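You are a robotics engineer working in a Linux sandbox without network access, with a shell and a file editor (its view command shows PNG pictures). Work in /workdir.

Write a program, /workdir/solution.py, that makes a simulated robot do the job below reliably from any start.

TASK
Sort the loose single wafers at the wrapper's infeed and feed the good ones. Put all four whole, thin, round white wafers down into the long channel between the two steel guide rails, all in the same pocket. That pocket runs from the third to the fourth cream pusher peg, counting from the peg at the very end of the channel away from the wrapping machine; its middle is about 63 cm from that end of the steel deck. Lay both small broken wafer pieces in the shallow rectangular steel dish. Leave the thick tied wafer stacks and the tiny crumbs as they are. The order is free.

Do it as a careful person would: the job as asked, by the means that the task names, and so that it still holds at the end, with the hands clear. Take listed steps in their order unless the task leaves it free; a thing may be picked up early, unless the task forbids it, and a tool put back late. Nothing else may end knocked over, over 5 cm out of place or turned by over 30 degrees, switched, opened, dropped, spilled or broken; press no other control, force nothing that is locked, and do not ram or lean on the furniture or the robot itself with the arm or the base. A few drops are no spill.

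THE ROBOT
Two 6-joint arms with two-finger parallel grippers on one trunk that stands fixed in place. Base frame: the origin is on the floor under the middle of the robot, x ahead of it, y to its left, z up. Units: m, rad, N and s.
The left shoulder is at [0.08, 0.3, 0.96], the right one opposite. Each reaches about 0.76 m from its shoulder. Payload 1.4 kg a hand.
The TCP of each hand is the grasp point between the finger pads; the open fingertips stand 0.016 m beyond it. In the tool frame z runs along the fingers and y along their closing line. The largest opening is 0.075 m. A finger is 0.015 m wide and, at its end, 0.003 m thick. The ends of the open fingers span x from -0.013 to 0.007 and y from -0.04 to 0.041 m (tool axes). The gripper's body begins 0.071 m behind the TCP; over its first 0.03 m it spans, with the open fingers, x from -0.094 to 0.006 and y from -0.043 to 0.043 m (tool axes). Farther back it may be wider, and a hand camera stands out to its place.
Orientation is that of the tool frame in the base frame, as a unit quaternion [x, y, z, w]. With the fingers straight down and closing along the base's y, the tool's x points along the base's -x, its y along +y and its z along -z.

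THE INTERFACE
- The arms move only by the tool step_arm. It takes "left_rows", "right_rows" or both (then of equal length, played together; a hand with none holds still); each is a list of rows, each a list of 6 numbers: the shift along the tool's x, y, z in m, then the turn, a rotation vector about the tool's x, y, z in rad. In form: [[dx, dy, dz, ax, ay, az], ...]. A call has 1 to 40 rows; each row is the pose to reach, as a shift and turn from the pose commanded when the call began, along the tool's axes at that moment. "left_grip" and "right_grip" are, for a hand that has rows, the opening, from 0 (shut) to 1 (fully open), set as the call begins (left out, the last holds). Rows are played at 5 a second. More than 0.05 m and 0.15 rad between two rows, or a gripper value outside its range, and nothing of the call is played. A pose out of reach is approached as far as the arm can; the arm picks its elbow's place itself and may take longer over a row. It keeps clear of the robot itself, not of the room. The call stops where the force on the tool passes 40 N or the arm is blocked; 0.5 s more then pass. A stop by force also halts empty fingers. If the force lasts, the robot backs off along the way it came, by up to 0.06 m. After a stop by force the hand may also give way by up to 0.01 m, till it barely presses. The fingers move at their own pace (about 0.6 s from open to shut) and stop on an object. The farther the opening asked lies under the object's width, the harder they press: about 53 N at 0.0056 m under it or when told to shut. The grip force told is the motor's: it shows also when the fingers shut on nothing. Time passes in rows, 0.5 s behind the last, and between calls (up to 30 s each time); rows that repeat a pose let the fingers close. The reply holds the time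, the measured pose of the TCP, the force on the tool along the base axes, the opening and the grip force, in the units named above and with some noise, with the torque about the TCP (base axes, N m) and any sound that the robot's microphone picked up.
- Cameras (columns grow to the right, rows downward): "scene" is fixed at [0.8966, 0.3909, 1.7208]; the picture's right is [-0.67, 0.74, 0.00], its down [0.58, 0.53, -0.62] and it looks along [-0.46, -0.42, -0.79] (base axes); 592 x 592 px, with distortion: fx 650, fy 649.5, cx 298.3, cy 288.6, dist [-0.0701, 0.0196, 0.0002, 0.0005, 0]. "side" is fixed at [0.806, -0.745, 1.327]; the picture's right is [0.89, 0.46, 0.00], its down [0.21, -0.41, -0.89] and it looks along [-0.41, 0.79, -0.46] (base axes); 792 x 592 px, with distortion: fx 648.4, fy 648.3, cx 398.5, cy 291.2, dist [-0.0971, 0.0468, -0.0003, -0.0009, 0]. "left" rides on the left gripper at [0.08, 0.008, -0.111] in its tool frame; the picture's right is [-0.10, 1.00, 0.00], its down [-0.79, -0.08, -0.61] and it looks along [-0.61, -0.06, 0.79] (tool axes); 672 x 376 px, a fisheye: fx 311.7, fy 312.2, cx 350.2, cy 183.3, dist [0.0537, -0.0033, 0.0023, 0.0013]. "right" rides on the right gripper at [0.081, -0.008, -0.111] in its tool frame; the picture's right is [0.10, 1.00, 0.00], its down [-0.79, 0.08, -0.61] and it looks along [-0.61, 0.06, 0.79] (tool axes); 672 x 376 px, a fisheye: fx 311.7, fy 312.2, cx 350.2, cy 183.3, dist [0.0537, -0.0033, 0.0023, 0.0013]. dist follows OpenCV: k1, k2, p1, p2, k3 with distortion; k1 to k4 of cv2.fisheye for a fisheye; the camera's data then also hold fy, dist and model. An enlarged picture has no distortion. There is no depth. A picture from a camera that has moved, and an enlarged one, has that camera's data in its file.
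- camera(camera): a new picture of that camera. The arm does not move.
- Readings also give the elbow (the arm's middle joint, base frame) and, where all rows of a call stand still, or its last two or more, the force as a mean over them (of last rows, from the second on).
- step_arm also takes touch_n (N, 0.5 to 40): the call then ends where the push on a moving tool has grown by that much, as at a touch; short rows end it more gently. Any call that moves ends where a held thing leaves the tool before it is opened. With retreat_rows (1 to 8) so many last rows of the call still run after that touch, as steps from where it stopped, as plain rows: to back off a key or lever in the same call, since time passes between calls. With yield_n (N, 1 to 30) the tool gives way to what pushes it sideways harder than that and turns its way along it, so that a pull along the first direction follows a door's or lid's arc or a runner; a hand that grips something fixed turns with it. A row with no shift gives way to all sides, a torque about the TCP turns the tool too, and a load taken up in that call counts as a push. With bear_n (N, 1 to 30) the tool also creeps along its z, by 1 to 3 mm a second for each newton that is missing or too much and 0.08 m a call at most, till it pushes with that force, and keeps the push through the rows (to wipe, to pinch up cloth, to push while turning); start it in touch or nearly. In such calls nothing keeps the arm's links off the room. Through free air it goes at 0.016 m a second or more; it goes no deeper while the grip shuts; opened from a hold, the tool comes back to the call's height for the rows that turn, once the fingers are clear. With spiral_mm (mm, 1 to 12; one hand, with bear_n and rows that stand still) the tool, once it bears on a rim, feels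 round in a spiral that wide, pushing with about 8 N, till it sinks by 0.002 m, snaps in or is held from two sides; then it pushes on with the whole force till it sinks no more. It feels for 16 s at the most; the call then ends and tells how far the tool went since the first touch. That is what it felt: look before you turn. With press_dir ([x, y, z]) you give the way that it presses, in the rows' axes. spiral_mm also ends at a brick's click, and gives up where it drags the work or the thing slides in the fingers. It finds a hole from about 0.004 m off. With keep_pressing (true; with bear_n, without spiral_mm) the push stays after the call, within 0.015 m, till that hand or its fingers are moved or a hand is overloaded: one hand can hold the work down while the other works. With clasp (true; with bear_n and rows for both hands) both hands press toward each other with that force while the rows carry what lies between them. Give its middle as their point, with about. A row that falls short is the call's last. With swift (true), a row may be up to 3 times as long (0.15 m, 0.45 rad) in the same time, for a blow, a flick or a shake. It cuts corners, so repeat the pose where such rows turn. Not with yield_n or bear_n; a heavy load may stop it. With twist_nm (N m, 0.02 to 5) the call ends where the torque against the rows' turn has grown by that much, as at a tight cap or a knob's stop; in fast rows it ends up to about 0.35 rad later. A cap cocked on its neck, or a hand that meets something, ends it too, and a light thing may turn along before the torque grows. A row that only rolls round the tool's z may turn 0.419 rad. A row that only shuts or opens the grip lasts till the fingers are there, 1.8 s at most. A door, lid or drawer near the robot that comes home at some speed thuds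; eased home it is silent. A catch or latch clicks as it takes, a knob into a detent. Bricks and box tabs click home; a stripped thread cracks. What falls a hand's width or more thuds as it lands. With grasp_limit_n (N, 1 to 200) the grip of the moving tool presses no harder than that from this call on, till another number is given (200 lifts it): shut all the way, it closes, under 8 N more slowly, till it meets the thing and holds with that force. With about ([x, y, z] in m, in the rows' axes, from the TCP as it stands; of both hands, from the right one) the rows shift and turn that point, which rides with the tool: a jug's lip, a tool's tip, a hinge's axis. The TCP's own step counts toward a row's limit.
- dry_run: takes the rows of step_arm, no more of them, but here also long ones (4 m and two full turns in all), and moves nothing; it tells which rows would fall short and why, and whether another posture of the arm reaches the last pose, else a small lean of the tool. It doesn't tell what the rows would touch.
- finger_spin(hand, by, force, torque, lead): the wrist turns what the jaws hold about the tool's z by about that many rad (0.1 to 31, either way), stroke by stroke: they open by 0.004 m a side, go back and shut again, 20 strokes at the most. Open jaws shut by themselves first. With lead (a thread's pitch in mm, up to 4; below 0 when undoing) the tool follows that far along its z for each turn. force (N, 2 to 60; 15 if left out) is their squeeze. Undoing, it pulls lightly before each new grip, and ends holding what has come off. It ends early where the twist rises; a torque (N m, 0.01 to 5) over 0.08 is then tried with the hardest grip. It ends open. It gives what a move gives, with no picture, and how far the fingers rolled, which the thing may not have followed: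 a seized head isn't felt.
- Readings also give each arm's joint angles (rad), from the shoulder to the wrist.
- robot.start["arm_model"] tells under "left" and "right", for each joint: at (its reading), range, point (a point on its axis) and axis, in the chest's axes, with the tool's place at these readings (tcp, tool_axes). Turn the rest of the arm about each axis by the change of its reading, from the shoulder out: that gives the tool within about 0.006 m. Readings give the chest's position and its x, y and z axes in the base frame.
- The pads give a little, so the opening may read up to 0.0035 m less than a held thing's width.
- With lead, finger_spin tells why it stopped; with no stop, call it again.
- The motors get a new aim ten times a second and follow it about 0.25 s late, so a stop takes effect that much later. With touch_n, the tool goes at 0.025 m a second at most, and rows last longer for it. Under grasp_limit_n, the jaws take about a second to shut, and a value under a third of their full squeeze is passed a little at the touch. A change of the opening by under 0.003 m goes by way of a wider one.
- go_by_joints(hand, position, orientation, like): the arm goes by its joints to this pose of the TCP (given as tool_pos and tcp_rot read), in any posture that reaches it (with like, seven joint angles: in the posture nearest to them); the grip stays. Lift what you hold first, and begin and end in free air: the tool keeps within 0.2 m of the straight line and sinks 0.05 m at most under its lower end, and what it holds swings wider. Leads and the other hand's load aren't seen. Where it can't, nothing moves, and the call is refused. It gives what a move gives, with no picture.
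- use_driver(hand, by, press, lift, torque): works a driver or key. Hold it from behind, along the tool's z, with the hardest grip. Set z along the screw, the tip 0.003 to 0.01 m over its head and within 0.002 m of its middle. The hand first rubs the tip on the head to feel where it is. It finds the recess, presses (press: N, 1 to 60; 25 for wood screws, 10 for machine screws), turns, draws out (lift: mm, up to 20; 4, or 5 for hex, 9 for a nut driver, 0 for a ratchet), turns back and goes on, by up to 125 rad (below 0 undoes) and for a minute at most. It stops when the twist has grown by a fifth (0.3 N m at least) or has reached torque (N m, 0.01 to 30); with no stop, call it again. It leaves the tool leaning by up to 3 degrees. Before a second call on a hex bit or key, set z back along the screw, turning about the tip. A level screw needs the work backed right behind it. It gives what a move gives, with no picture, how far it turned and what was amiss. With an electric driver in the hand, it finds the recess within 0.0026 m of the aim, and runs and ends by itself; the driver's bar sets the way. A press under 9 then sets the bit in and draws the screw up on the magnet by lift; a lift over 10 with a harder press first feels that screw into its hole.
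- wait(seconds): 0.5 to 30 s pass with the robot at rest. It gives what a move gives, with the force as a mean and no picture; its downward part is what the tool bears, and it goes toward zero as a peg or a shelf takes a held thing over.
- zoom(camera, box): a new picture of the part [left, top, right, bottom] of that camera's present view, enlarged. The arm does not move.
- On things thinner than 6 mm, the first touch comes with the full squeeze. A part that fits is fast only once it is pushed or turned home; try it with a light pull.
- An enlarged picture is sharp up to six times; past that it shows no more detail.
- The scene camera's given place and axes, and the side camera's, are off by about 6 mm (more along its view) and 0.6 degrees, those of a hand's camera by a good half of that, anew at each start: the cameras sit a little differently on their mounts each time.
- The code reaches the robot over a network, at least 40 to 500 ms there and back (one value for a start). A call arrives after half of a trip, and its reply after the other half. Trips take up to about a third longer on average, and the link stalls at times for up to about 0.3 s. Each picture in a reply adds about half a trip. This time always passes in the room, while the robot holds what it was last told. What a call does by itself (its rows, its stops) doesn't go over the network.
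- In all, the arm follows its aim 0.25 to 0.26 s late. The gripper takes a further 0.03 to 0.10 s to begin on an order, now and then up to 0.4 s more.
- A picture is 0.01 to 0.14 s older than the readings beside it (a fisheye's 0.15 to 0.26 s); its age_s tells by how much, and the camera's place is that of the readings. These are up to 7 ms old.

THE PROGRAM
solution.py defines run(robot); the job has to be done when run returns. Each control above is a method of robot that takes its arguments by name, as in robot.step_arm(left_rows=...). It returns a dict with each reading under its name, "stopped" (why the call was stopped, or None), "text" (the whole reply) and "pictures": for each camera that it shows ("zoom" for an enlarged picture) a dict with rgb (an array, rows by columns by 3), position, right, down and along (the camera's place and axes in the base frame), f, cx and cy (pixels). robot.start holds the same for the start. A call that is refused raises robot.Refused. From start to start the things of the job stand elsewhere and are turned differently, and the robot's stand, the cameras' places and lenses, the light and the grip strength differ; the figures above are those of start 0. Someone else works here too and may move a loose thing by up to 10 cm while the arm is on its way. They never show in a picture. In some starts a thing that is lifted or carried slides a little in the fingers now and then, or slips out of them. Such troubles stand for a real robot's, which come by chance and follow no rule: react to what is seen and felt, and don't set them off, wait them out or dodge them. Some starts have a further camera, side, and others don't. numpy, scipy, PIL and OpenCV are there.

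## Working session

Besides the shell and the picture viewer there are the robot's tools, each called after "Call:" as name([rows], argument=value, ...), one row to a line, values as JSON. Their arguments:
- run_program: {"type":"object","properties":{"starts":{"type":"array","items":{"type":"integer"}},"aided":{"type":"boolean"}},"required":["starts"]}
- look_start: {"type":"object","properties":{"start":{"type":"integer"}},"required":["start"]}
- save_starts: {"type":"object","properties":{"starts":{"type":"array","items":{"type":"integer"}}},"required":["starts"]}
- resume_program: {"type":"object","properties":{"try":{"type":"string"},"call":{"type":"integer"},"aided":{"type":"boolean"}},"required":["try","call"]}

Start 0 reads:
clock: 0.0
left_tool_pos: [0.3968, 0.3029, 0.886]
left_tcp_rot: [0.0, 1.0, 0.004, 0.0]
left_wrist_force: [0.1, 0.0, -0.4]
left_moment: [-0.01, -0.01, 0.0]
left_gripper_width: 0.0752
left_grip_force: 0.0
left_joint angles: [-0.005, 0.464, 0.0, 1.627, 1.051, 1.578, -0.005]
left_elbow: [0.1979, 0.3048, 1.1975]
right_tool_pos: [0.3974, -0.3026, 0.8845]
right_tcp_rot: [-0.001, 1.0, -0.004, 0.001]
right_wrist_force: [-0.1, -1.2, -0.2]
right_moment: [0.01, -0.02, 0.02]
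right_gripper_width: 0.0751
right_grip_force: 0.1
right_joint angles: [-0.003, 0.468, 0.0, 1.628, 1.045, 1.578, -0.005]
right_elbow: [0.1986, -0.301, 1.1955]
chest position: [0.0001, 0.0001, 0.9598]
chest axes: [[1.0, 0.0, 0.0], [0.0, 1.0, 0.0], [0.0, 0.0, 1.0]]
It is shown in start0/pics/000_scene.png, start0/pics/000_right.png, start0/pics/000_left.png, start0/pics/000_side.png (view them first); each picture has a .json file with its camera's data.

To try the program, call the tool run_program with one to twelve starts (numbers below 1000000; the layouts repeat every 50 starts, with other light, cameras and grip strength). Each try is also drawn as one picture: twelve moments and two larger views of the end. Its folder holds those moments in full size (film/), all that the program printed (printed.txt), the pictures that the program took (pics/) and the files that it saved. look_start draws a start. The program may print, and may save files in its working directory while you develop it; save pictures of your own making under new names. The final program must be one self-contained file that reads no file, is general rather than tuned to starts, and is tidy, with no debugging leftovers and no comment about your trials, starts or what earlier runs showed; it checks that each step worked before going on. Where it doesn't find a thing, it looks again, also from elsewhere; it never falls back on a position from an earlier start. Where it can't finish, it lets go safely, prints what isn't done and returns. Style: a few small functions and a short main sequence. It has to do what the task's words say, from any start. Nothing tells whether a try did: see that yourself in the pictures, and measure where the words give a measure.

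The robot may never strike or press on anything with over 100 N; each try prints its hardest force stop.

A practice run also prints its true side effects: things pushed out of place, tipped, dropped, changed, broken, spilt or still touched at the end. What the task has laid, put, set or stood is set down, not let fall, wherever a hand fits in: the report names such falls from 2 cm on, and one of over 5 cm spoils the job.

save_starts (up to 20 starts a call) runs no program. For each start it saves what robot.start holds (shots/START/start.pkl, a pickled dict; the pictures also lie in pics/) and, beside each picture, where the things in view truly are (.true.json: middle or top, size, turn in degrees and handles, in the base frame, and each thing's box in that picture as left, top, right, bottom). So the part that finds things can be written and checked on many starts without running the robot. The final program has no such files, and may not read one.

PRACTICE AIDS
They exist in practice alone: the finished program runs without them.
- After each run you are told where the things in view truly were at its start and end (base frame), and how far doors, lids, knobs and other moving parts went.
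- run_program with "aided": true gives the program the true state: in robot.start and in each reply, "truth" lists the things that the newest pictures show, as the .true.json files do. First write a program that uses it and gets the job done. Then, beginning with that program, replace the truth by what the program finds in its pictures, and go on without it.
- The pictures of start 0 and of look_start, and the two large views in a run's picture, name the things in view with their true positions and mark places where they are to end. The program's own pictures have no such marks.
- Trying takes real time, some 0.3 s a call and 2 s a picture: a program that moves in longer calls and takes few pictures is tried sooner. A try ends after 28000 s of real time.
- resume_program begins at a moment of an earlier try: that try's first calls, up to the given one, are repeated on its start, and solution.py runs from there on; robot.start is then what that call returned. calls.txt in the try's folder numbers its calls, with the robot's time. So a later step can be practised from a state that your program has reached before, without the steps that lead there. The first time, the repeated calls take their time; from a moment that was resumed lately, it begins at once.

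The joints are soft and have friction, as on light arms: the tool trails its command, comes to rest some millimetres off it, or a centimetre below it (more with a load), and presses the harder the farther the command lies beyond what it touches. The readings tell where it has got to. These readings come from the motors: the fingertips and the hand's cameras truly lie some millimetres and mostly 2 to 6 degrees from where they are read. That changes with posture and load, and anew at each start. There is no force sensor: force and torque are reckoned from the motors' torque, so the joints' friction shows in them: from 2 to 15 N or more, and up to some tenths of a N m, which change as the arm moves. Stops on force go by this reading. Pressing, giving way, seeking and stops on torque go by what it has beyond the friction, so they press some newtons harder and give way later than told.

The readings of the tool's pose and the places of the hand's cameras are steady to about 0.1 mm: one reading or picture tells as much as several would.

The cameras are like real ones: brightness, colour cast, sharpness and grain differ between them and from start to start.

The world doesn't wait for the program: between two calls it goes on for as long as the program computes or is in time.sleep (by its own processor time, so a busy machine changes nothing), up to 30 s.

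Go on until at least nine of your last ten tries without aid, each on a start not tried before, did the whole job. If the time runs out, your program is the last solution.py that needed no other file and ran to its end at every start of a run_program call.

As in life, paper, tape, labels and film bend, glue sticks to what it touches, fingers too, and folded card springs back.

```bash
cd /workdir; ls -laR . | head -50; nproc; free -g; python3 -c "import cv2, scipy, numpy; print(cv2.__version__, scipy.__version__, numpy.__version__)"; cat start0/pics/*.json
```

```text
.:
total 16
drwxr-xr-x  4 agent agent 4096 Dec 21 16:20 .
drwxr-xr-x 22 root  root  4096 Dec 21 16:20 ..
drwxr-xr-x  2 agent agent 4096 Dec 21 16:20 pics
drwxr-xr-x  3 agent agent 4096 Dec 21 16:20 start0

./pics:
total 8
drwxr-xr-x 2 agent agent 4096 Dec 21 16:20 .
drwxr-xr-x 4 agent agent 4096 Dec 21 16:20 ..

./start0:
total 12
drwxr-xr-x 3 agent agent 4096 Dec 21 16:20 .
drwxr-xr-x 4 agent agent 4096 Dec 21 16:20 ..
drwxr-xr-x 2 agent agent 4096 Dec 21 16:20 pics

./start0/pics:
total 1748
drwxr-xr-x 2 agent agent   4096 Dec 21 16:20 .
drwxr-xr-x 3 agent agent   4096 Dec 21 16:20 ..
-rw-r--r-- 1 agent agent    274 Jan  1  1970 000_left.json
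-rw-r--r-- 1 agent agent 297285 Jan  1  1970 000_left.png
-rw-r--r-- 1 agent agent    276 Jan  1  1970 000_right.json
-rw-r--r-- 1 agent agent 291672 Jan  1  1970 000_right.png
-rw-r--r-- 1 agent agent    276 Jan  1  1970 000_scene.json
-rw-r--r-- 1 agent agent 503881 Jan  1  1970 000_scene.png
-rw-r--r-- 1 agent agent    272 Jan  1  1970 000_side.json
-rw-r--r-- 1 agent agent 660247 Jan  1  1970 000_side.png
2
               total        used        free      shared  buff/cache   available
Mem:               3           0           3           0           0           3
Swap:              0           0           0
4.12.0 1.16.1 2.3.5
{"position": [0.316, 0.3094, 0.9975], "right": [0.0981, 0.9952, 0.0095], "down": [0.7867, -0.0834, 0.6116], "along": [0.6094, -0.0525, -0.7911], "f": 311.7, "cx": 350.2, "cy": 183.3, "fy": 312.2, "dist": [0.0537, -0.0033, 0.0023, 0.0013], "model": "fisheye", "age_s": 0.211}{"position": [0.3167, -0.3094, 0.9951], "right": [-0.0981, 0.9952, -0.0053], "down": [0.7863, 0.0807, 0.6126], "along": [0.6101, 0.0559, -0.7903], "f": 311.7, "cx": 350.2, "cy": 183.3, "fy": 312.2, "dist": [0.0537, -0.0033, 0.0023, 0.0013], "model": "fisheye", "age_s": 0.178}{"position": [0.8966, 0.3909, 1.7208], "right": [-0.6731, 0.7396, 0.0], "down": [0.5816, 0.5293, -0.6177], "along": [-0.4568, -0.4158, -0.7864], "f": 650.0, "cx": 298.3, "cy": 288.6, "fy": 649.5, "dist": [-0.0701, 0.0196, 0.0002, 0.0005, 0], "model": "radial", "age_s": 0.105}{"position": [0.806, -0.745, 1.327], "right": [0.887, 0.4617, 0.0], "down": [0.213, -0.4093, -0.8872], "along": [-0.4096, 0.787, -0.4614], "f": 648.4, "cx": 398.5, "cy": 291.2, "fy": 648.3, "dist": [-0.0971, 0.0468, -0.0003, -0.0009, 0], "model": "radial", "age_s": 0.113}
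```

View /workdir/start0/pics/000_scene.png

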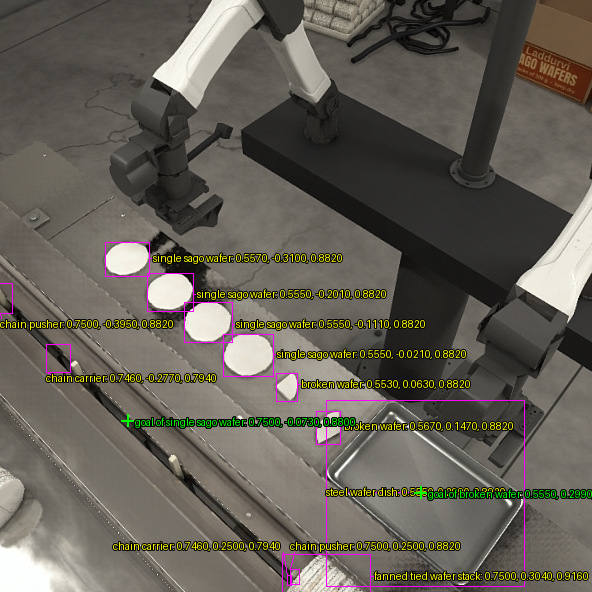

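View /workdir/start0/pics/000_side.png

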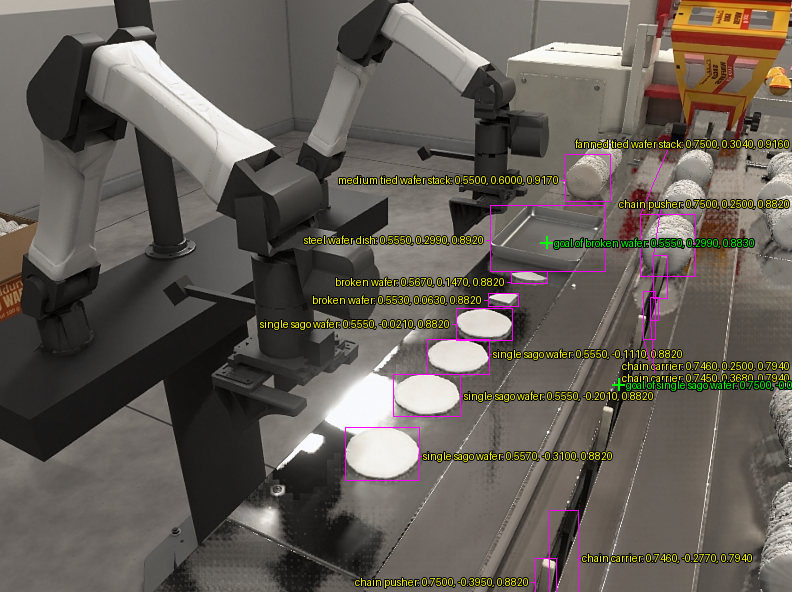

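View /workdir/start0/pics/000_left.png

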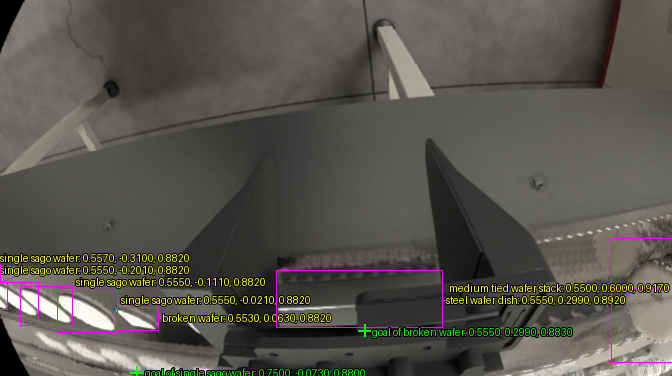

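View /workdir/start0/pics/000_right.png

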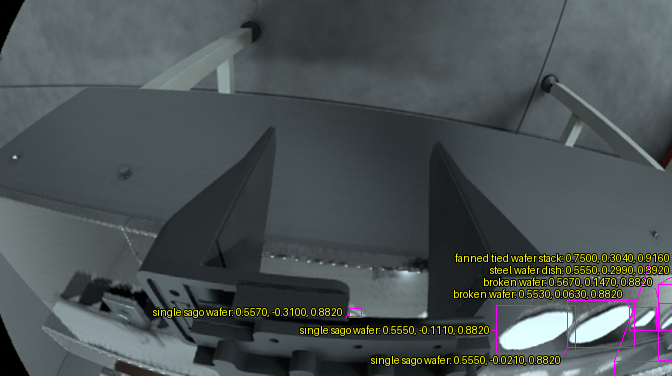

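Call:
save_starts(starts=[0,1,2,3,4,5,6,7,8,9,10,11,12,13,14,15,16,17,18,19])

```text
shots/0: start.pkl, pics/000_scene.true.json, pics/000_right.true.json, pics/000_left.true.json, pics/000_side.true.json
shots/1: start.pkl, pics/000_scene.true.json, pics/000_right.true.json, pics/000_left.true.json, pics/000_side.true.json
shots/2: start.pkl, pics/000_scene.true.json, pics/000_right.true.json, pics/000_left.true.json, pics/000_side.true.json
shots/3: start.pkl, pics/000_scene.true.json, pics/000_right.true.json, pics/000_left.true.json, pics/000_side.true.json
shots/4: start.pkl, pics/000_scene.true.json, pics/000_right.true.json, pics/000_left.true.json, pics/000_side.true.json
shots/5: start.pkl, pics/000_scene.true.json, pics/000_right.true.json, pics/000_left.true.json, pics/000_side.true.json
shots/6: start.pkl, pics/000_scene.true.json, pics/000_right.true.json, pics/000_left.true.json, pics/000_side.true.json
shots/7: start.pkl, pics/000_scene.true.json, pics/000_right.true.json, pics/000_left.true.json, pics/000_side.true.json
shots/8: start.pkl, pics/000_scene.true.json, pics/000_right.true.json, pics/000_left.true.json, pics/000_side.true.json
shots/9: start.pkl, pics/000_scene.true.json, pics/000_right.true.json, pics/000_left.true.json, pics/000_side.true.json
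shots/10: start.pkl, pics/000_scene.true.json, pics/000_right.true.json, pics/000_left.true.json, pics/000_side.true.json
shots/11: start.pkl, pics/000_scene.true.json, pics/000_right.true.json, pics/000_left.true.json, pics/000_side.true.json
shots/12: start.pkl, pics/000_scene.true.json, pics/000_right.true.json, pics/000_left.true.json, pics/000_side.true.json
shots/13: start.pkl, pics/000_scene.true.json, pics/000_right.true.json, pics/000_left.true.json, pics/000_side.true.json
shots/14: start.pkl, pics/000_scene.true.json, pics/000_right.true.json, pics/000_left.true.json, pics/000_side.true.json
shots/15: start.pkl, pics/000_scene.true.json, pics/000_right.true.json, pics/000_left.true.json, pics/000_side.true.json
shots/16: start.pkl, pics/000_scene.true.json, pics/000_right.true.json, pics/000_left.true.json, pics/000_side.true.json
shots/17: start.pkl, pics/000_scene.true.json, pics/000_right.true.json, pics/000_left.true.json, pics/000_side.true.json
shots/18: start.pkl, pics/000_scene.true.json, pics/000_right.true.json, pics/000_left.true.json, pics/000_side.true.json
shots/19: start.pkl, pics/000_scene.true.json, pics/000_right.true.json, pics/000_left.true.json, pics/000_side.true.json
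```

Call:
look_start(start=1)

```text
clock: 0.0
left_tool_pos: [0.3025, 0.2978, 0.8884]
left_tcp_rot: [0.005, 1.0, -0.002, -0.006]
left_wrist_force: [-0.6, 0.1, -0.8]
left_moment: [-0.01, 0.02, 0.0]
left_gripper_width: 0.0749
left_grip_force: 0.1
left_joint angles: [0.007, 0.134, 0.0, 2.058, 0.963, 1.567, -0.003]
left_elbow: [0.1166, 0.301, 1.2206]
right_tool_pos: [0.3072, -0.3021, 0.8845]
right_tcp_rot: [0.0, 1.0, -0.003, 0.004]
right_wrist_force: [0.3, -0.5, -0.3]
right_moment: [-0.01, 0.03, -0.02]
right_gripper_width: 0.0749
right_grip_force: 0.2
right_joint angles: [-0.005, 0.138, 0.0, 2.065, 0.932, 1.576, -0.005]
right_elbow: [0.1162, -0.3002, 1.2217]
chest position: [-0.0, 0.0, 0.9599]
chest axes: [[1.0, 0.0, 0.0], [0.0, 1.0, 0.0], [0.0, 0.0, 1.0]]
pictures: runs/002_start1/pics/000_scene.png, runs/002_start1/pics/000_right.png, runs/002_start1/pics/000_left.png, runs/002_start1/pics/000_side.png
```

```bash
cd /workdir; for f in shots/0/pics/*.true.json; do echo $f; cat $f; echo; done; python3 -c "
import pickle
s=pickle.load(open('shots/0/start.pkl','rb'))
for k,v in s.items():
    if k=='pictures':
        for c,p in v.items(): print(c,{a:(b if a!='rgb' else b.shape) for a,b in p.items()})
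    else: print(k,repr(v))
"
```

```text
shots/0/pics/000_left.true.json
{"time_s": 0.0, "things": [{"name": "broken wafer", "centre": [0.553, 0.063, 0.882], "size": [0.033, 0.036, 0.004], "yaw": 90.0, "tilt": 0, "foot_top_z": [0.88, 0.884], "box": [115, 307, 158, 330]}, {"name": "wafer dish", "top": [0.555, 0.299, 0.883], "size": [0.2, 0.13], "yaw": 90.0}, {"name": "broken wafer", "centre": [0.567, 0.147, 0.882], "size": [0.046, 0.037, 0.004], "yaw": -131.0, "tilt": 0, "foot_top_z": [0.88, 0.884]}, {"name": "single sago wafer", "centre": [0.555, -0.021, 0.882], "size": [0.074, 0.074, 0.004], "yaw": 90.0, "tilt": 0, "foot_top_z": [0.88, 0.884], "box": [57, 291, 117, 332]}, {"name": "tail feed pocket", "top": [0.75, -0.073, 0.88], "size": [0.196, 0.078], "yaw": 90.0}, {"name": "single sago wafer", "centre": [0.555, -0.111, 0.882], "size": [0.074, 0.074, 0.004], "yaw": 90.0, "tilt": 0, "foot_top_z": [0.88, 0.884], "box": [20, 286, 72, 325]}, {"name": "single sago wafer", "centre": [0.555, -0.201, 0.882], "size": [0.074, 0.074, 0.004], "yaw": 90.0, "tilt": 0, "foot_top_z": [0.88, 0.884], "box": [-7, 282, 38, 317]}, {"name": "single sago wafer", "centre": [0.557, -0.31, 0.882], "size": [0.074, 0.074, 0.004], "yaw": 130.0, "tilt": 0, "foot_top_z": [0.88, 0.884], "box": [-21, 282, 7, 309]}, {"name": "steel wafer dish", "centre": [0.555, 0.299, 0.892], "size": [0.22, 0.15, 0.025], "yaw": 90.0, "tilt": 0, "foot_top_z": [0.88, 0.905], "box": [276, 270, 442, 327]}, {"name": "medium tied wafer stack", "centre": [0.55, 0.6, 0.917], "size": [0.083, 0.074, 0.074], "yaw": 90.0, "tilt": 0, "foot_top_z": [0.88, 0.954], "box": [611, 238, 727, 362]}, {"name": "fanned tied wafer stack", "centre": [0.75, 0.304, 0.916], "size": [0.09, 0.074, 0.074], "yaw": 90.0, "tilt": 2, "foot_top_z": [0.878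, 0.954]}, {"name": "chain pusher", "centre": [0.75, 0.25, 0.882], "moves": "slides", "axis": [0.0, 0.0, 1.0], "now": -0.0, "shut_open": [-0.104, 0.004]}, {"name": "chain carrier", "centre": [0.746, -0.277, 0.794], "moves": "slides", "axis": [0.0, 1.0, 0.0], "now": 0.0, "shut_open": [-0.363, 1.749]}, {"name": "chain pusher", "centre": [0.75, -0.395, 0.882], "moves": "slides", "axis": [0.0, 0.0, 1.0], "now": -0.0, "shut_open": [-0.104, 0.004]}, {"name": "chain carrier", "centre": [0.746, 0.25, 0.794], "moves": "slides", "axis": [0.0, 1.0, 0.0], "now": 0.0, "shut_open": [-0.89, 1.223]}, {"name": "chain carrier", "centre": [0.745, 0.368, 0.794], "moves": "slides", "axis": [0.0, 1.0, 0.0], "now": 0.0, "shut_open": [-1.008, 1.104]}]}
shots/0/pics/000_right.true.json
{"time_s": 0.0, "things": [{"name": "broken wafer", "centre": [0.553, 0.063, 0.882], "size": [0.033, 0.036, 0.004], "yaw": 90.0, "tilt": 0, "foot_top_z": [0.88, 0.884], "box": [629, 307, 656, 330]}, {"name": "wafer dish", "top": [0.555, 0.299, 0.883], "size": [0.2, 0.13], "yaw": 90.0}, {"name": "broken wafer", "centre": [0.567, 0.147, 0.882], "size": [0.046, 0.037, 0.004], "yaw": -131.0, "tilt": 0, "foot_top_z": [0.88, 0.884], "box": [659, 303, 687, 330]}, {"name": "single sago wafer", "centre": [0.555, -0.021, 0.882], "size": [0.074, 0.074, 0.004], "yaw": 90.0, "tilt": 0, "foot_top_z": [0.88, 0.884], "box": [567, 300, 634, 347]}, {"name": "tail feed pocket", "top": [0.75, -0.073, 0.88], "size": [0.196, 0.078], "yaw": 90.0}, {"name": "single sago wafer", "centre": [0.555, -0.111, 0.882], "size": [0.074, 0.074, 0.004], "yaw": 90.0, "tilt": 0, "foot_top_z": [0.88, 0.884], "box": [496, 305, 575, 353]}, {"name": "single sago wafer", "centre": [0.555, -0.201, 0.882], "size": [0.074, 0.074, 0.004], "yaw": 90.0, "tilt":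 0, "foot_top_z": [0.88, 0.884]}, {"name": "single sago wafer", "centre": [0.557, -0.31, 0.882], "size": [0.074, 0.074, 0.004], "yaw": 130.0, "tilt": 0, "foot_top_z": [0.88, 0.884], "box": [349, 308, 361, 317]}, {"name": "steel wafer dish", "centre": [0.555, 0.299, 0.892], "size": [0.22, 0.15, 0.025], "yaw": 90.0, "tilt": 0, "foot_top_z": [0.88, 0.905], "box": [658, 284, 721, 360]}, {"name": "medium tied wafer stack", "centre": [0.55, 0.6, 0.917], "size": [0.083, 0.074, 0.074], "yaw": 90.0, "tilt": 0, "foot_top_z": [0.88, 0.954]}, {"name": "fanned tied wafer stack", "centre": [0.75, 0.304, 0.916], "size": [0.09, 0.074, 0.074], "yaw": 90.0, "tilt": 2, "foot_top_z": [0.878, 0.954], "box": [614, 361, 684, 417]}, {"name": "chain pusher", "centre": [0.75, 0.25, 0.882], "moves": "slides", "axis": [0.0, 0.0, 1.0], "now": -0.0, "shut_open": [-0.104, 0.004]}, {"name": "chain carrier", "centre": [0.746, -0.277, 0.794], "moves": "slides", "axis": [0.0, 1.0, 0.0], "now": 0.0, "shut_open": [-0.363, 1.749]}, {"name": "chain pusher", "centre": [0.75, -0.395, 0.882], "moves": "slides", "axis": [0.0, 0.0, 1.0], "now": -0.0, "shut_open": [-0.104, 0.004]}, {"name": "chain carrier", "centre": [0.746, 0.25, 0.794], "moves": "slides", "axis": [0.0, 1.0, 0.0], "now": 0.0, "shut_open": [-0.89, 1.223]}, {"name": "chain carrier", "centre": [0.745, 0.368, 0.794], "moves": "slides", "axis": [0.0, 1.0, 0.0], "now": 0.0, "shut_open": [-1.008, 1.104]}]}
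shots/0/pics/000_scene.true.json
{"time_s": 0.0, "things": [{"name": "broken wafer", "centre": [0.553, 0.063, 0.882], "size": [0.033, 0.036, 0.004], "yaw": 90.0, "tilt": 0, "foot_top_z": [0.88, 0.884], "box": [276, 373, 297, 401]}, {"name": "wafer dish", "top": [0.555, 0.299, 0.883], "size": [0.2, 0.13], "yaw": 90.0}, {"name": "broken wafer", "centre": [0.567, 0.147, 0.882], "size": [0.046, 0.037, 0.004], "yaw": -131.0, "tilt": 0, "foot_top_z": [0.88, 0.884], "box": [316, 411, 340, 444]}, {"name": "single sago wafer", "centre": [0.555, -0.021, 0.882], "size": [0.074, 0.074, 0.004], "yaw": 90.0, "tilt": 0, "foot_top_z": [0.88, 0.884], "box": [223, 334, 273, 376]}, {"name": "tail feed pocket", "top": [0.75, -0.073, 0.88], "size": [0.196, 0.078], "yaw": 90.0}, {"name": "single sago wafer", "centre": [0.555, -0.111, 0.882], "size": [0.074, 0.074, 0.004], "yaw": 90.0, "tilt": 0, "foot_top_z": [0.88, 0.884], "box": [184, 302, 232, 342]}, {"name": "single sago wafer", "centre": [0.555, -0.201, 0.882], "size": [0.074, 0.074, 0.004], "yaw": 90.0, "tilt": 0, "foot_top_z": [0.88, 0.884], "box": [147, 273, 193, 311]}, {"name": "single sago wafer", "centre": [0.557, -0.31, 0.882], "size": [0.074, 0.074, 0.004], "yaw": 130.0, "tilt": 0, "foot_top_z": [0.88, 0.884], "box": [105, 242, 149, 276]}, {"name": "steel wafer dish", "centre": [0.555, 0.299, 0.892], "size": [0.22, 0.15, 0.025], "yaw": 90.0, "tilt": 0, "foot_top_z": [0.88, 0.905], "box": [326, 400, 524, 586]}, {"name": "medium tied wafer stack", "centre": [0.55, 0.6, 0.917], "size": [0.083, 0.074, 0.074], "yaw": 90.0, "tilt": 0, "foot_top_z": [0.88, 0.954]}, {"name": "fanned tied wafer stack", "centre": [0.75, 0.304, 0.916], "size": [0.09, 0.074, 0.074], "yaw": 90.0, "tilt": 2, "foot_top_z": [0.878, 0.954], "box": [282, 554, 370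, 598]}, {"name": "chain pusher", "centre": [0.75, 0.25, 0.882], "moves": "slides", "axis": [0.0, 0.0, 1.0], "now": -0.0, "shut_open": [-0.104, 0.004], "box": [290, 569, 299, 584]}, {"name": "chain carrier", "centre": [0.746, -0.277, 0.794], "moves": "slides", "axis": [0.0, 1.0, 0.0], "now": 0.0, "shut_open": [-0.363, 1.749], "box": [46, 344, 70, 372]}, {"name": "chain pusher", "centre": [0.75, -0.395, 0.882], "moves": "slides", "axis": [0.0, 0.0, 1.0], "now": -0.0, "shut_open": [-0.104, 0.004], "box": [-9, 283, 12, 313]}, {"name": "chain carrier", "centre": [0.746, 0.25, 0.794], "moves": "slides", "axis": [0.0, 1.0, 0.0], "now": 0.0, "shut_open": [-0.89, 1.223], "box": [287, 575, 291, 585]}, {"name": "chain carrier", "centre": [0.745, 0.368, 0.794], "moves": "slides", "axis": [0.0, 1.0, 0.0], "now": 0.0, "shut_open": [-1.008, 1.104]}]}
shots/0/pics/000_side.true.json
{"time_s": 0.0, "things": [{"name": "broken wafer", "centre": [0.553, 0.063, 0.882], "size": [0.033, 0.036, 0.004], "yaw": 90.0, "tilt": 0, "foot_top_z": [0.88, 0.884], "box": [488, 293, 518, 306]}, {"name": "wafer dish", "top": [0.555, 0.299, 0.883], "size": [0.2, 0.13], "yaw": 90.0}, {"name": "broken wafer", "centre": [0.567, 0.147, 0.882], "size": [0.046, 0.037, 0.004], "yaw": -131.0, "tilt": 0, "foot_top_z": [0.88, 0.884], "box": [511, 271, 547, 283]}, {"name": "single sago wafer", "centre": [0.555, -0.021, 0.882], "size": [0.074, 0.074, 0.004], "yaw": 90.0, "tilt": 0, "foot_top_z": [0.88, 0.884], "box": [456, 308, 512, 340]}, {"name": "tail feed pocket", "top": [0.75, -0.073, 0.88], "size": [0.196, 0.078], "yaw": 90.0}, {"name": "single sago wafer", "centre": [0.555, -0.111, 0.882], "size": [0.074, 0.074, 0.004], "yaw": 90.0, "tilt": 0, "foot_top_z": [0.88, 0.884], "box": [427, 339, 489, 374]}, {"name":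 "single sago wafer", "centre": [0.555, -0.201, 0.882], "size": [0.074, 0.074, 0.004], "yaw": 90.0, "tilt": 0, "foot_top_z": [0.88, 0.884], "box": [393, 374, 460, 416]}, {"name": "single sago wafer", "centre": [0.557, -0.31, 0.882], "size": [0.074, 0.074, 0.004], "yaw": 130.0, "tilt": 0, "foot_top_z": [0.88, 0.884], "box": [345, 427, 419, 480]}, {"name": "steel wafer dish", "centre": [0.555, 0.299, 0.892], "size": [0.22, 0.15, 0.025], "yaw": 90.0, "tilt": 0, "foot_top_z": [0.88, 0.905], "box": [490, 205, 605, 271]}, {"name": "medium tied wafer stack", "centre": [0.55, 0.6, 0.917], "size": [0.083, 0.074, 0.074], "yaw": 90.0, "tilt": 0, "foot_top_z": [0.88, 0.954], "box": [565, 154, 610, 201]}, {"name": "fanned tied wafer stack", "centre": [0.75, 0.304, 0.916], "size": [0.09, 0.074, 0.074], "yaw": 90.0, "tilt": 2, "foot_top_z": [0.878, 0.954], "box": [640, 214, 695, 276]}, {"name": "chain pusher", "centre": [0.75, 0.25, 0.882], "moves": "slides", "axis": [0.0, 0.0, 1.0], "now": -0.0, "shut_open": [-0.104, 0.004], "box": [653, 255, 667, 298]}, {"name": "chain carrier", "centre": [0.746, -0.277, 0.794], "moves": "slides", "axis": [0.0, 1.0, 0.0], "now": 0.0, "shut_open": [-0.363, 1.749], "box": [549, 510, 578, 602]}, {"name": "chain pusher", "centre": [0.75, -0.395, 0.882], "moves": "slides", "axis": [0.0, 0.0, 1.0], "now": -0.0, "shut_open": [-0.104, 0.004], "box": [535, 558, 556, 602]}, {"name": "chain carrier", "centre": [0.746, 0.25, 0.794], "moves": "slides", "axis": [0.0, 1.0, 0.0], "now": 0.0, "shut_open": [-0.89, 1.223], "box": [643, 291, 655, 339]}, {"name": "chain carrier", "centre": [0.745, 0.368, 0.794], "moves": "slides", "axis": [0.0, 1.0, 0.0], "now": 0.0, "shut_open": [-1.008, 1.104], "box": [650, 297, 658, 320]}]}
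stopped None
text 'clock: 0.0\nleft_tool_pos: [0.3968, 0.3029, 0.886]\nleft_tcp_rot: [0.0, 1.0, 0.004, 0.0]\nleft_wrist_force: [0.1, 0.0, -0.4]\nleft_moment: [-0.01, -0.01, 0.0]\nleft_gripper_width: 0.0752\nleft_grip_force: 0.0\nleft_joint angles: [-0.005, 0.464, 0.0, 1.627, 1.051, 1.578, -0.005]\nleft_elbow: [0.1979, 0.3048, 1.1975]\nright_tool_pos: [0.3974, -0.3026, 0.8845]\nright_tcp_rot: [-0.001, 1.0, -0.004, 0.001]\nright_wrist_force: [-0.1, -1.2, -0.2]\nright_moment: [0.01, -0.02, 0.02]\nright_gripper_width: 0.0751\nright_grip_force: 0.1\nright_joint angles: [-0.003, 0.468, 0.0, 1.628, 1.045, 1.578, -0.005]\nright_elbow: [0.1986, -0.301, 1.1955]\nchest position: [0.0001, 0.0001, 0.9598]\nchest axes: [[1.0, 0.0, 0.0], [0.0, 1.0, 0.0], [0.0, 0.0, 1.0]]'
clock 0.0
left_tool_pos [0.3968, 0.3029, 0.886]
left_tcp_rot [0.0, 1.0, 0.004, 0.0]
left_wrist_force [0.1, 0.0, -0.4]
left_moment [-0.01, -0.01, 0.0]
left_gripper_width 0.0752
left_grip_force 0.0
left_joint angles [-0.005, 0.464, 0.0, 1.627, 1.051, 1.578, -0.005]
left_elbow [0.1979, 0.3048, 1.1975]
right_tool_pos [0.3974, -0.3026, 0.8845]
right_tcp_rot [-0.001, 1.0, -0.004, 0.001]
right_wrist_force [-0.1, -1.2, -0.2]
right_moment [0.01, -0.02, 0.02]
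right_gripper_width 0.0751
right_grip_force 0.1
right_joint angles [-0.003, 0.468, 0.0, 1.628, 1.045, 1.578, -0.005]
right_elbow [0.1986, -0.301, 1.1955]
chest position [0.0001, 0.0001, 0.9598]
chest axes [[1.0, 0.0, 0.0], [0.0, 1.0, 0.0], [0.0, 0.0, 1.0]]
scene {'position': array([0.8966, 0.3909, 1.7208]), 'right': array([-0.6731,  0.7396,  0.    ]), 'down': array([ 0.5816,  0.5293, -0.6177]), 'along': array([-0.4568, -0.4158, -0.7864]), 'f': 650.0, 'cx': 298.3, 'cy': 288.6, 'fy': 649.5, 'dist': array([-0.0701,  0.0196,  0.0002,  0.0005,  0.    ]), 'model': 'radial', 'age_s': 0.105, 'rgb': (592, 592, 3)}
right {'position': array([ 0.3167, -0.3094,  0.9951]), 'right': array([-0.0981,  0.9952, -0.0053]), 'down': array([0.7863, 0.0807, 0.6126]), 'along': array([ 0.6101,  0.0559, -0.7903]), 'f': 311.7, 'cx': 350.2, 'cy': 183.3, 'fy': 312.2, 'dist': array([ 0.0537, -0.0033,  0.0023,  0.0013]), 'model': 'fisheye', 'age_s': 0.178, 'rgb': (376, 672, 3)}
left {'position': array([0.316 , 0.3094, 0.9975]), 'right': array([0.0981, 0.9952, 0.0095]), 'down': array([ 0.7867, -0.0834,  0.6116]), 'along': array([ 0.6094, -0.0525, -0.7911]), 'f': 311.7, 'cx': 350.2, 'cy': 183.3, 'fy': 312.2, 'dist': array([ 0.0537, -0.0033,  0.0023,  0.0013]), 'model': 'fisheye', 'age_s': 0.211, 'rgb': (376, 672, 3)}
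side {'position': array([ 0.806, -0.745,  1.327]), 'right': array([0.887 , 0.4617, 0.    ]), 'down': array([ 0.213 , -0.4093, -0.8872]), 'along': array([-0.4096,  0.787 , -0.4614]), 'f': 648.4, 'cx': 398.5, 'cy': 291.2, 'fy': 648.3, 'dist': array([-0.0971,  0.0468, -0.0003, -0.0009,  0.    ]), 'model': 'radial', 'age_s': 0.113, 'rgb': (592, 792, 3)}
arm_model {'left': {'at': [-0.00489, 0.46408, 0.0, 1.62717, 1.05016, 1.5783, -0.00436], 'range': [[-2.58309, 3.01942], [-1.53589, 2.05949], [0.0, 0.0], [0.03491, 3.05433], [-1.53589, 1.53589], [0.03491, 3.10669], [-2.05949, 2.05949]], 'point': [[0.06, 0.3, -0.0409], [0.08, 0.3001, 0.0], [0.08, 0.3001, 0.0], [0.1982, 0.3006, 0.2361], [0.4406, 0.3018, 0.1663], [0.4801, 0.302, 0.0923], [0.4406, 0.3021, 0.057]], 'axis': [[0.0, 0.0, -1.0], [-0.0049, 1.0, 0.0], [0.0, 0.0, 0.0], [-0.0049, 1.0, 0.0], [-0.0049, 1.0, 0.0], [1.0, 0.0049, 0.0001], [0.0, -0.0075, 1.0]], 'slides': [False, False, False, False, False, False, False], 'tcp': [0.3966, 0.3031, -0.074], 'tool_axes': [[-1.0, -0.0005, 0.0], [-0.0005, 1.0, 0.0075], [0.0, 0.0075, -1.0]]}, 'right': {'at': [-0.00349, 0.46775, 0.0, 1.62804, 1.04493, 1.57778, -0.00471], 'range': [[-2.58309, 3.01942], [-1.53589, 2.05949], [0.0, 0.0], [0.03491, 3.05433], [-1.53589, 1.53589], [0.03491, 3.10669], [-2.05949, 2.05949]], 'point': [[0.06, -0.3, -0.0409], [0.08, -0.3, 0.0], [0.08, -0.3, 0.0], [0.199, -0.3005, 0.2356], [0.4411, -0.3013, 0.1648], [0.4807, -0.3015, 0.0908], [0.4412, -0.3016, 0.0555]], 'axis': [[0.0, 0.0, 1.0], [0.0035, 1.0, 0.0], [0.0, 0.0, 0.0], [0.0035, 1.0, 0.0], [0.0035, 1.0, 0.0], [-1.0, 0.0035, -0.0009], [0.0009, -0.007, -1.0]], 'slides': [False, False, False, False, False, False, False], 'tcp': [0.3973, -0.3026, -0.0756], 'tool_axes': [[-1.0, -0.0012, -0.0009], [-0.0012, 1.0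, -0.007], [0.0009, -0.007, -1.0]]}}
```

Call:
save_starts(starts=[20,21,22,23,24,25,26,27,28,29])

```text
shots/20: start.pkl, pics/000_scene.true.json, pics/000_right.true.json, pics/000_left.true.json, pics/000_side.true.json
shots/21: start.pkl, pics/000_scene.true.json, pics/000_right.true.json, pics/000_left.true.json, pics/000_side.true.json
shots/22: start.pkl, pics/000_scene.true.json, pics/000_right.true.json, pics/000_left.true.json, pics/000_side.true.json
shots/23: start.pkl, pics/000_scene.true.json, pics/000_right.true.json, pics/000_left.true.json, pics/000_side.true.json
shots/24: start.pkl, pics/000_scene.true.json, pics/000_right.true.json, pics/000_left.true.json, pics/000_side.true.json
shots/25: start.pkl, pics/000_scene.true.json, pics/000_right.true.json, pics/000_left.true.json, pics/000_side.true.json
shots/26: start.pkl, pics/000_scene.true.json, pics/000_right.true.json, pics/000_left.true.json, pics/000_side.true.json
shots/27: start.pkl, pics/000_scene.true.json, pics/000_right.true.json, pics/000_left.true.json, pics/000_side.true.json
shots/28: start.pkl, pics/000_scene.true.json, pics/000_right.true.json, pics/000_left.true.json, pics/000_side.true.json
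shots/29: start.pkl, pics/000_scene.true.json, pics/000_right.true.json, pics/000_left.true.json, pics/000_side.true.json
```

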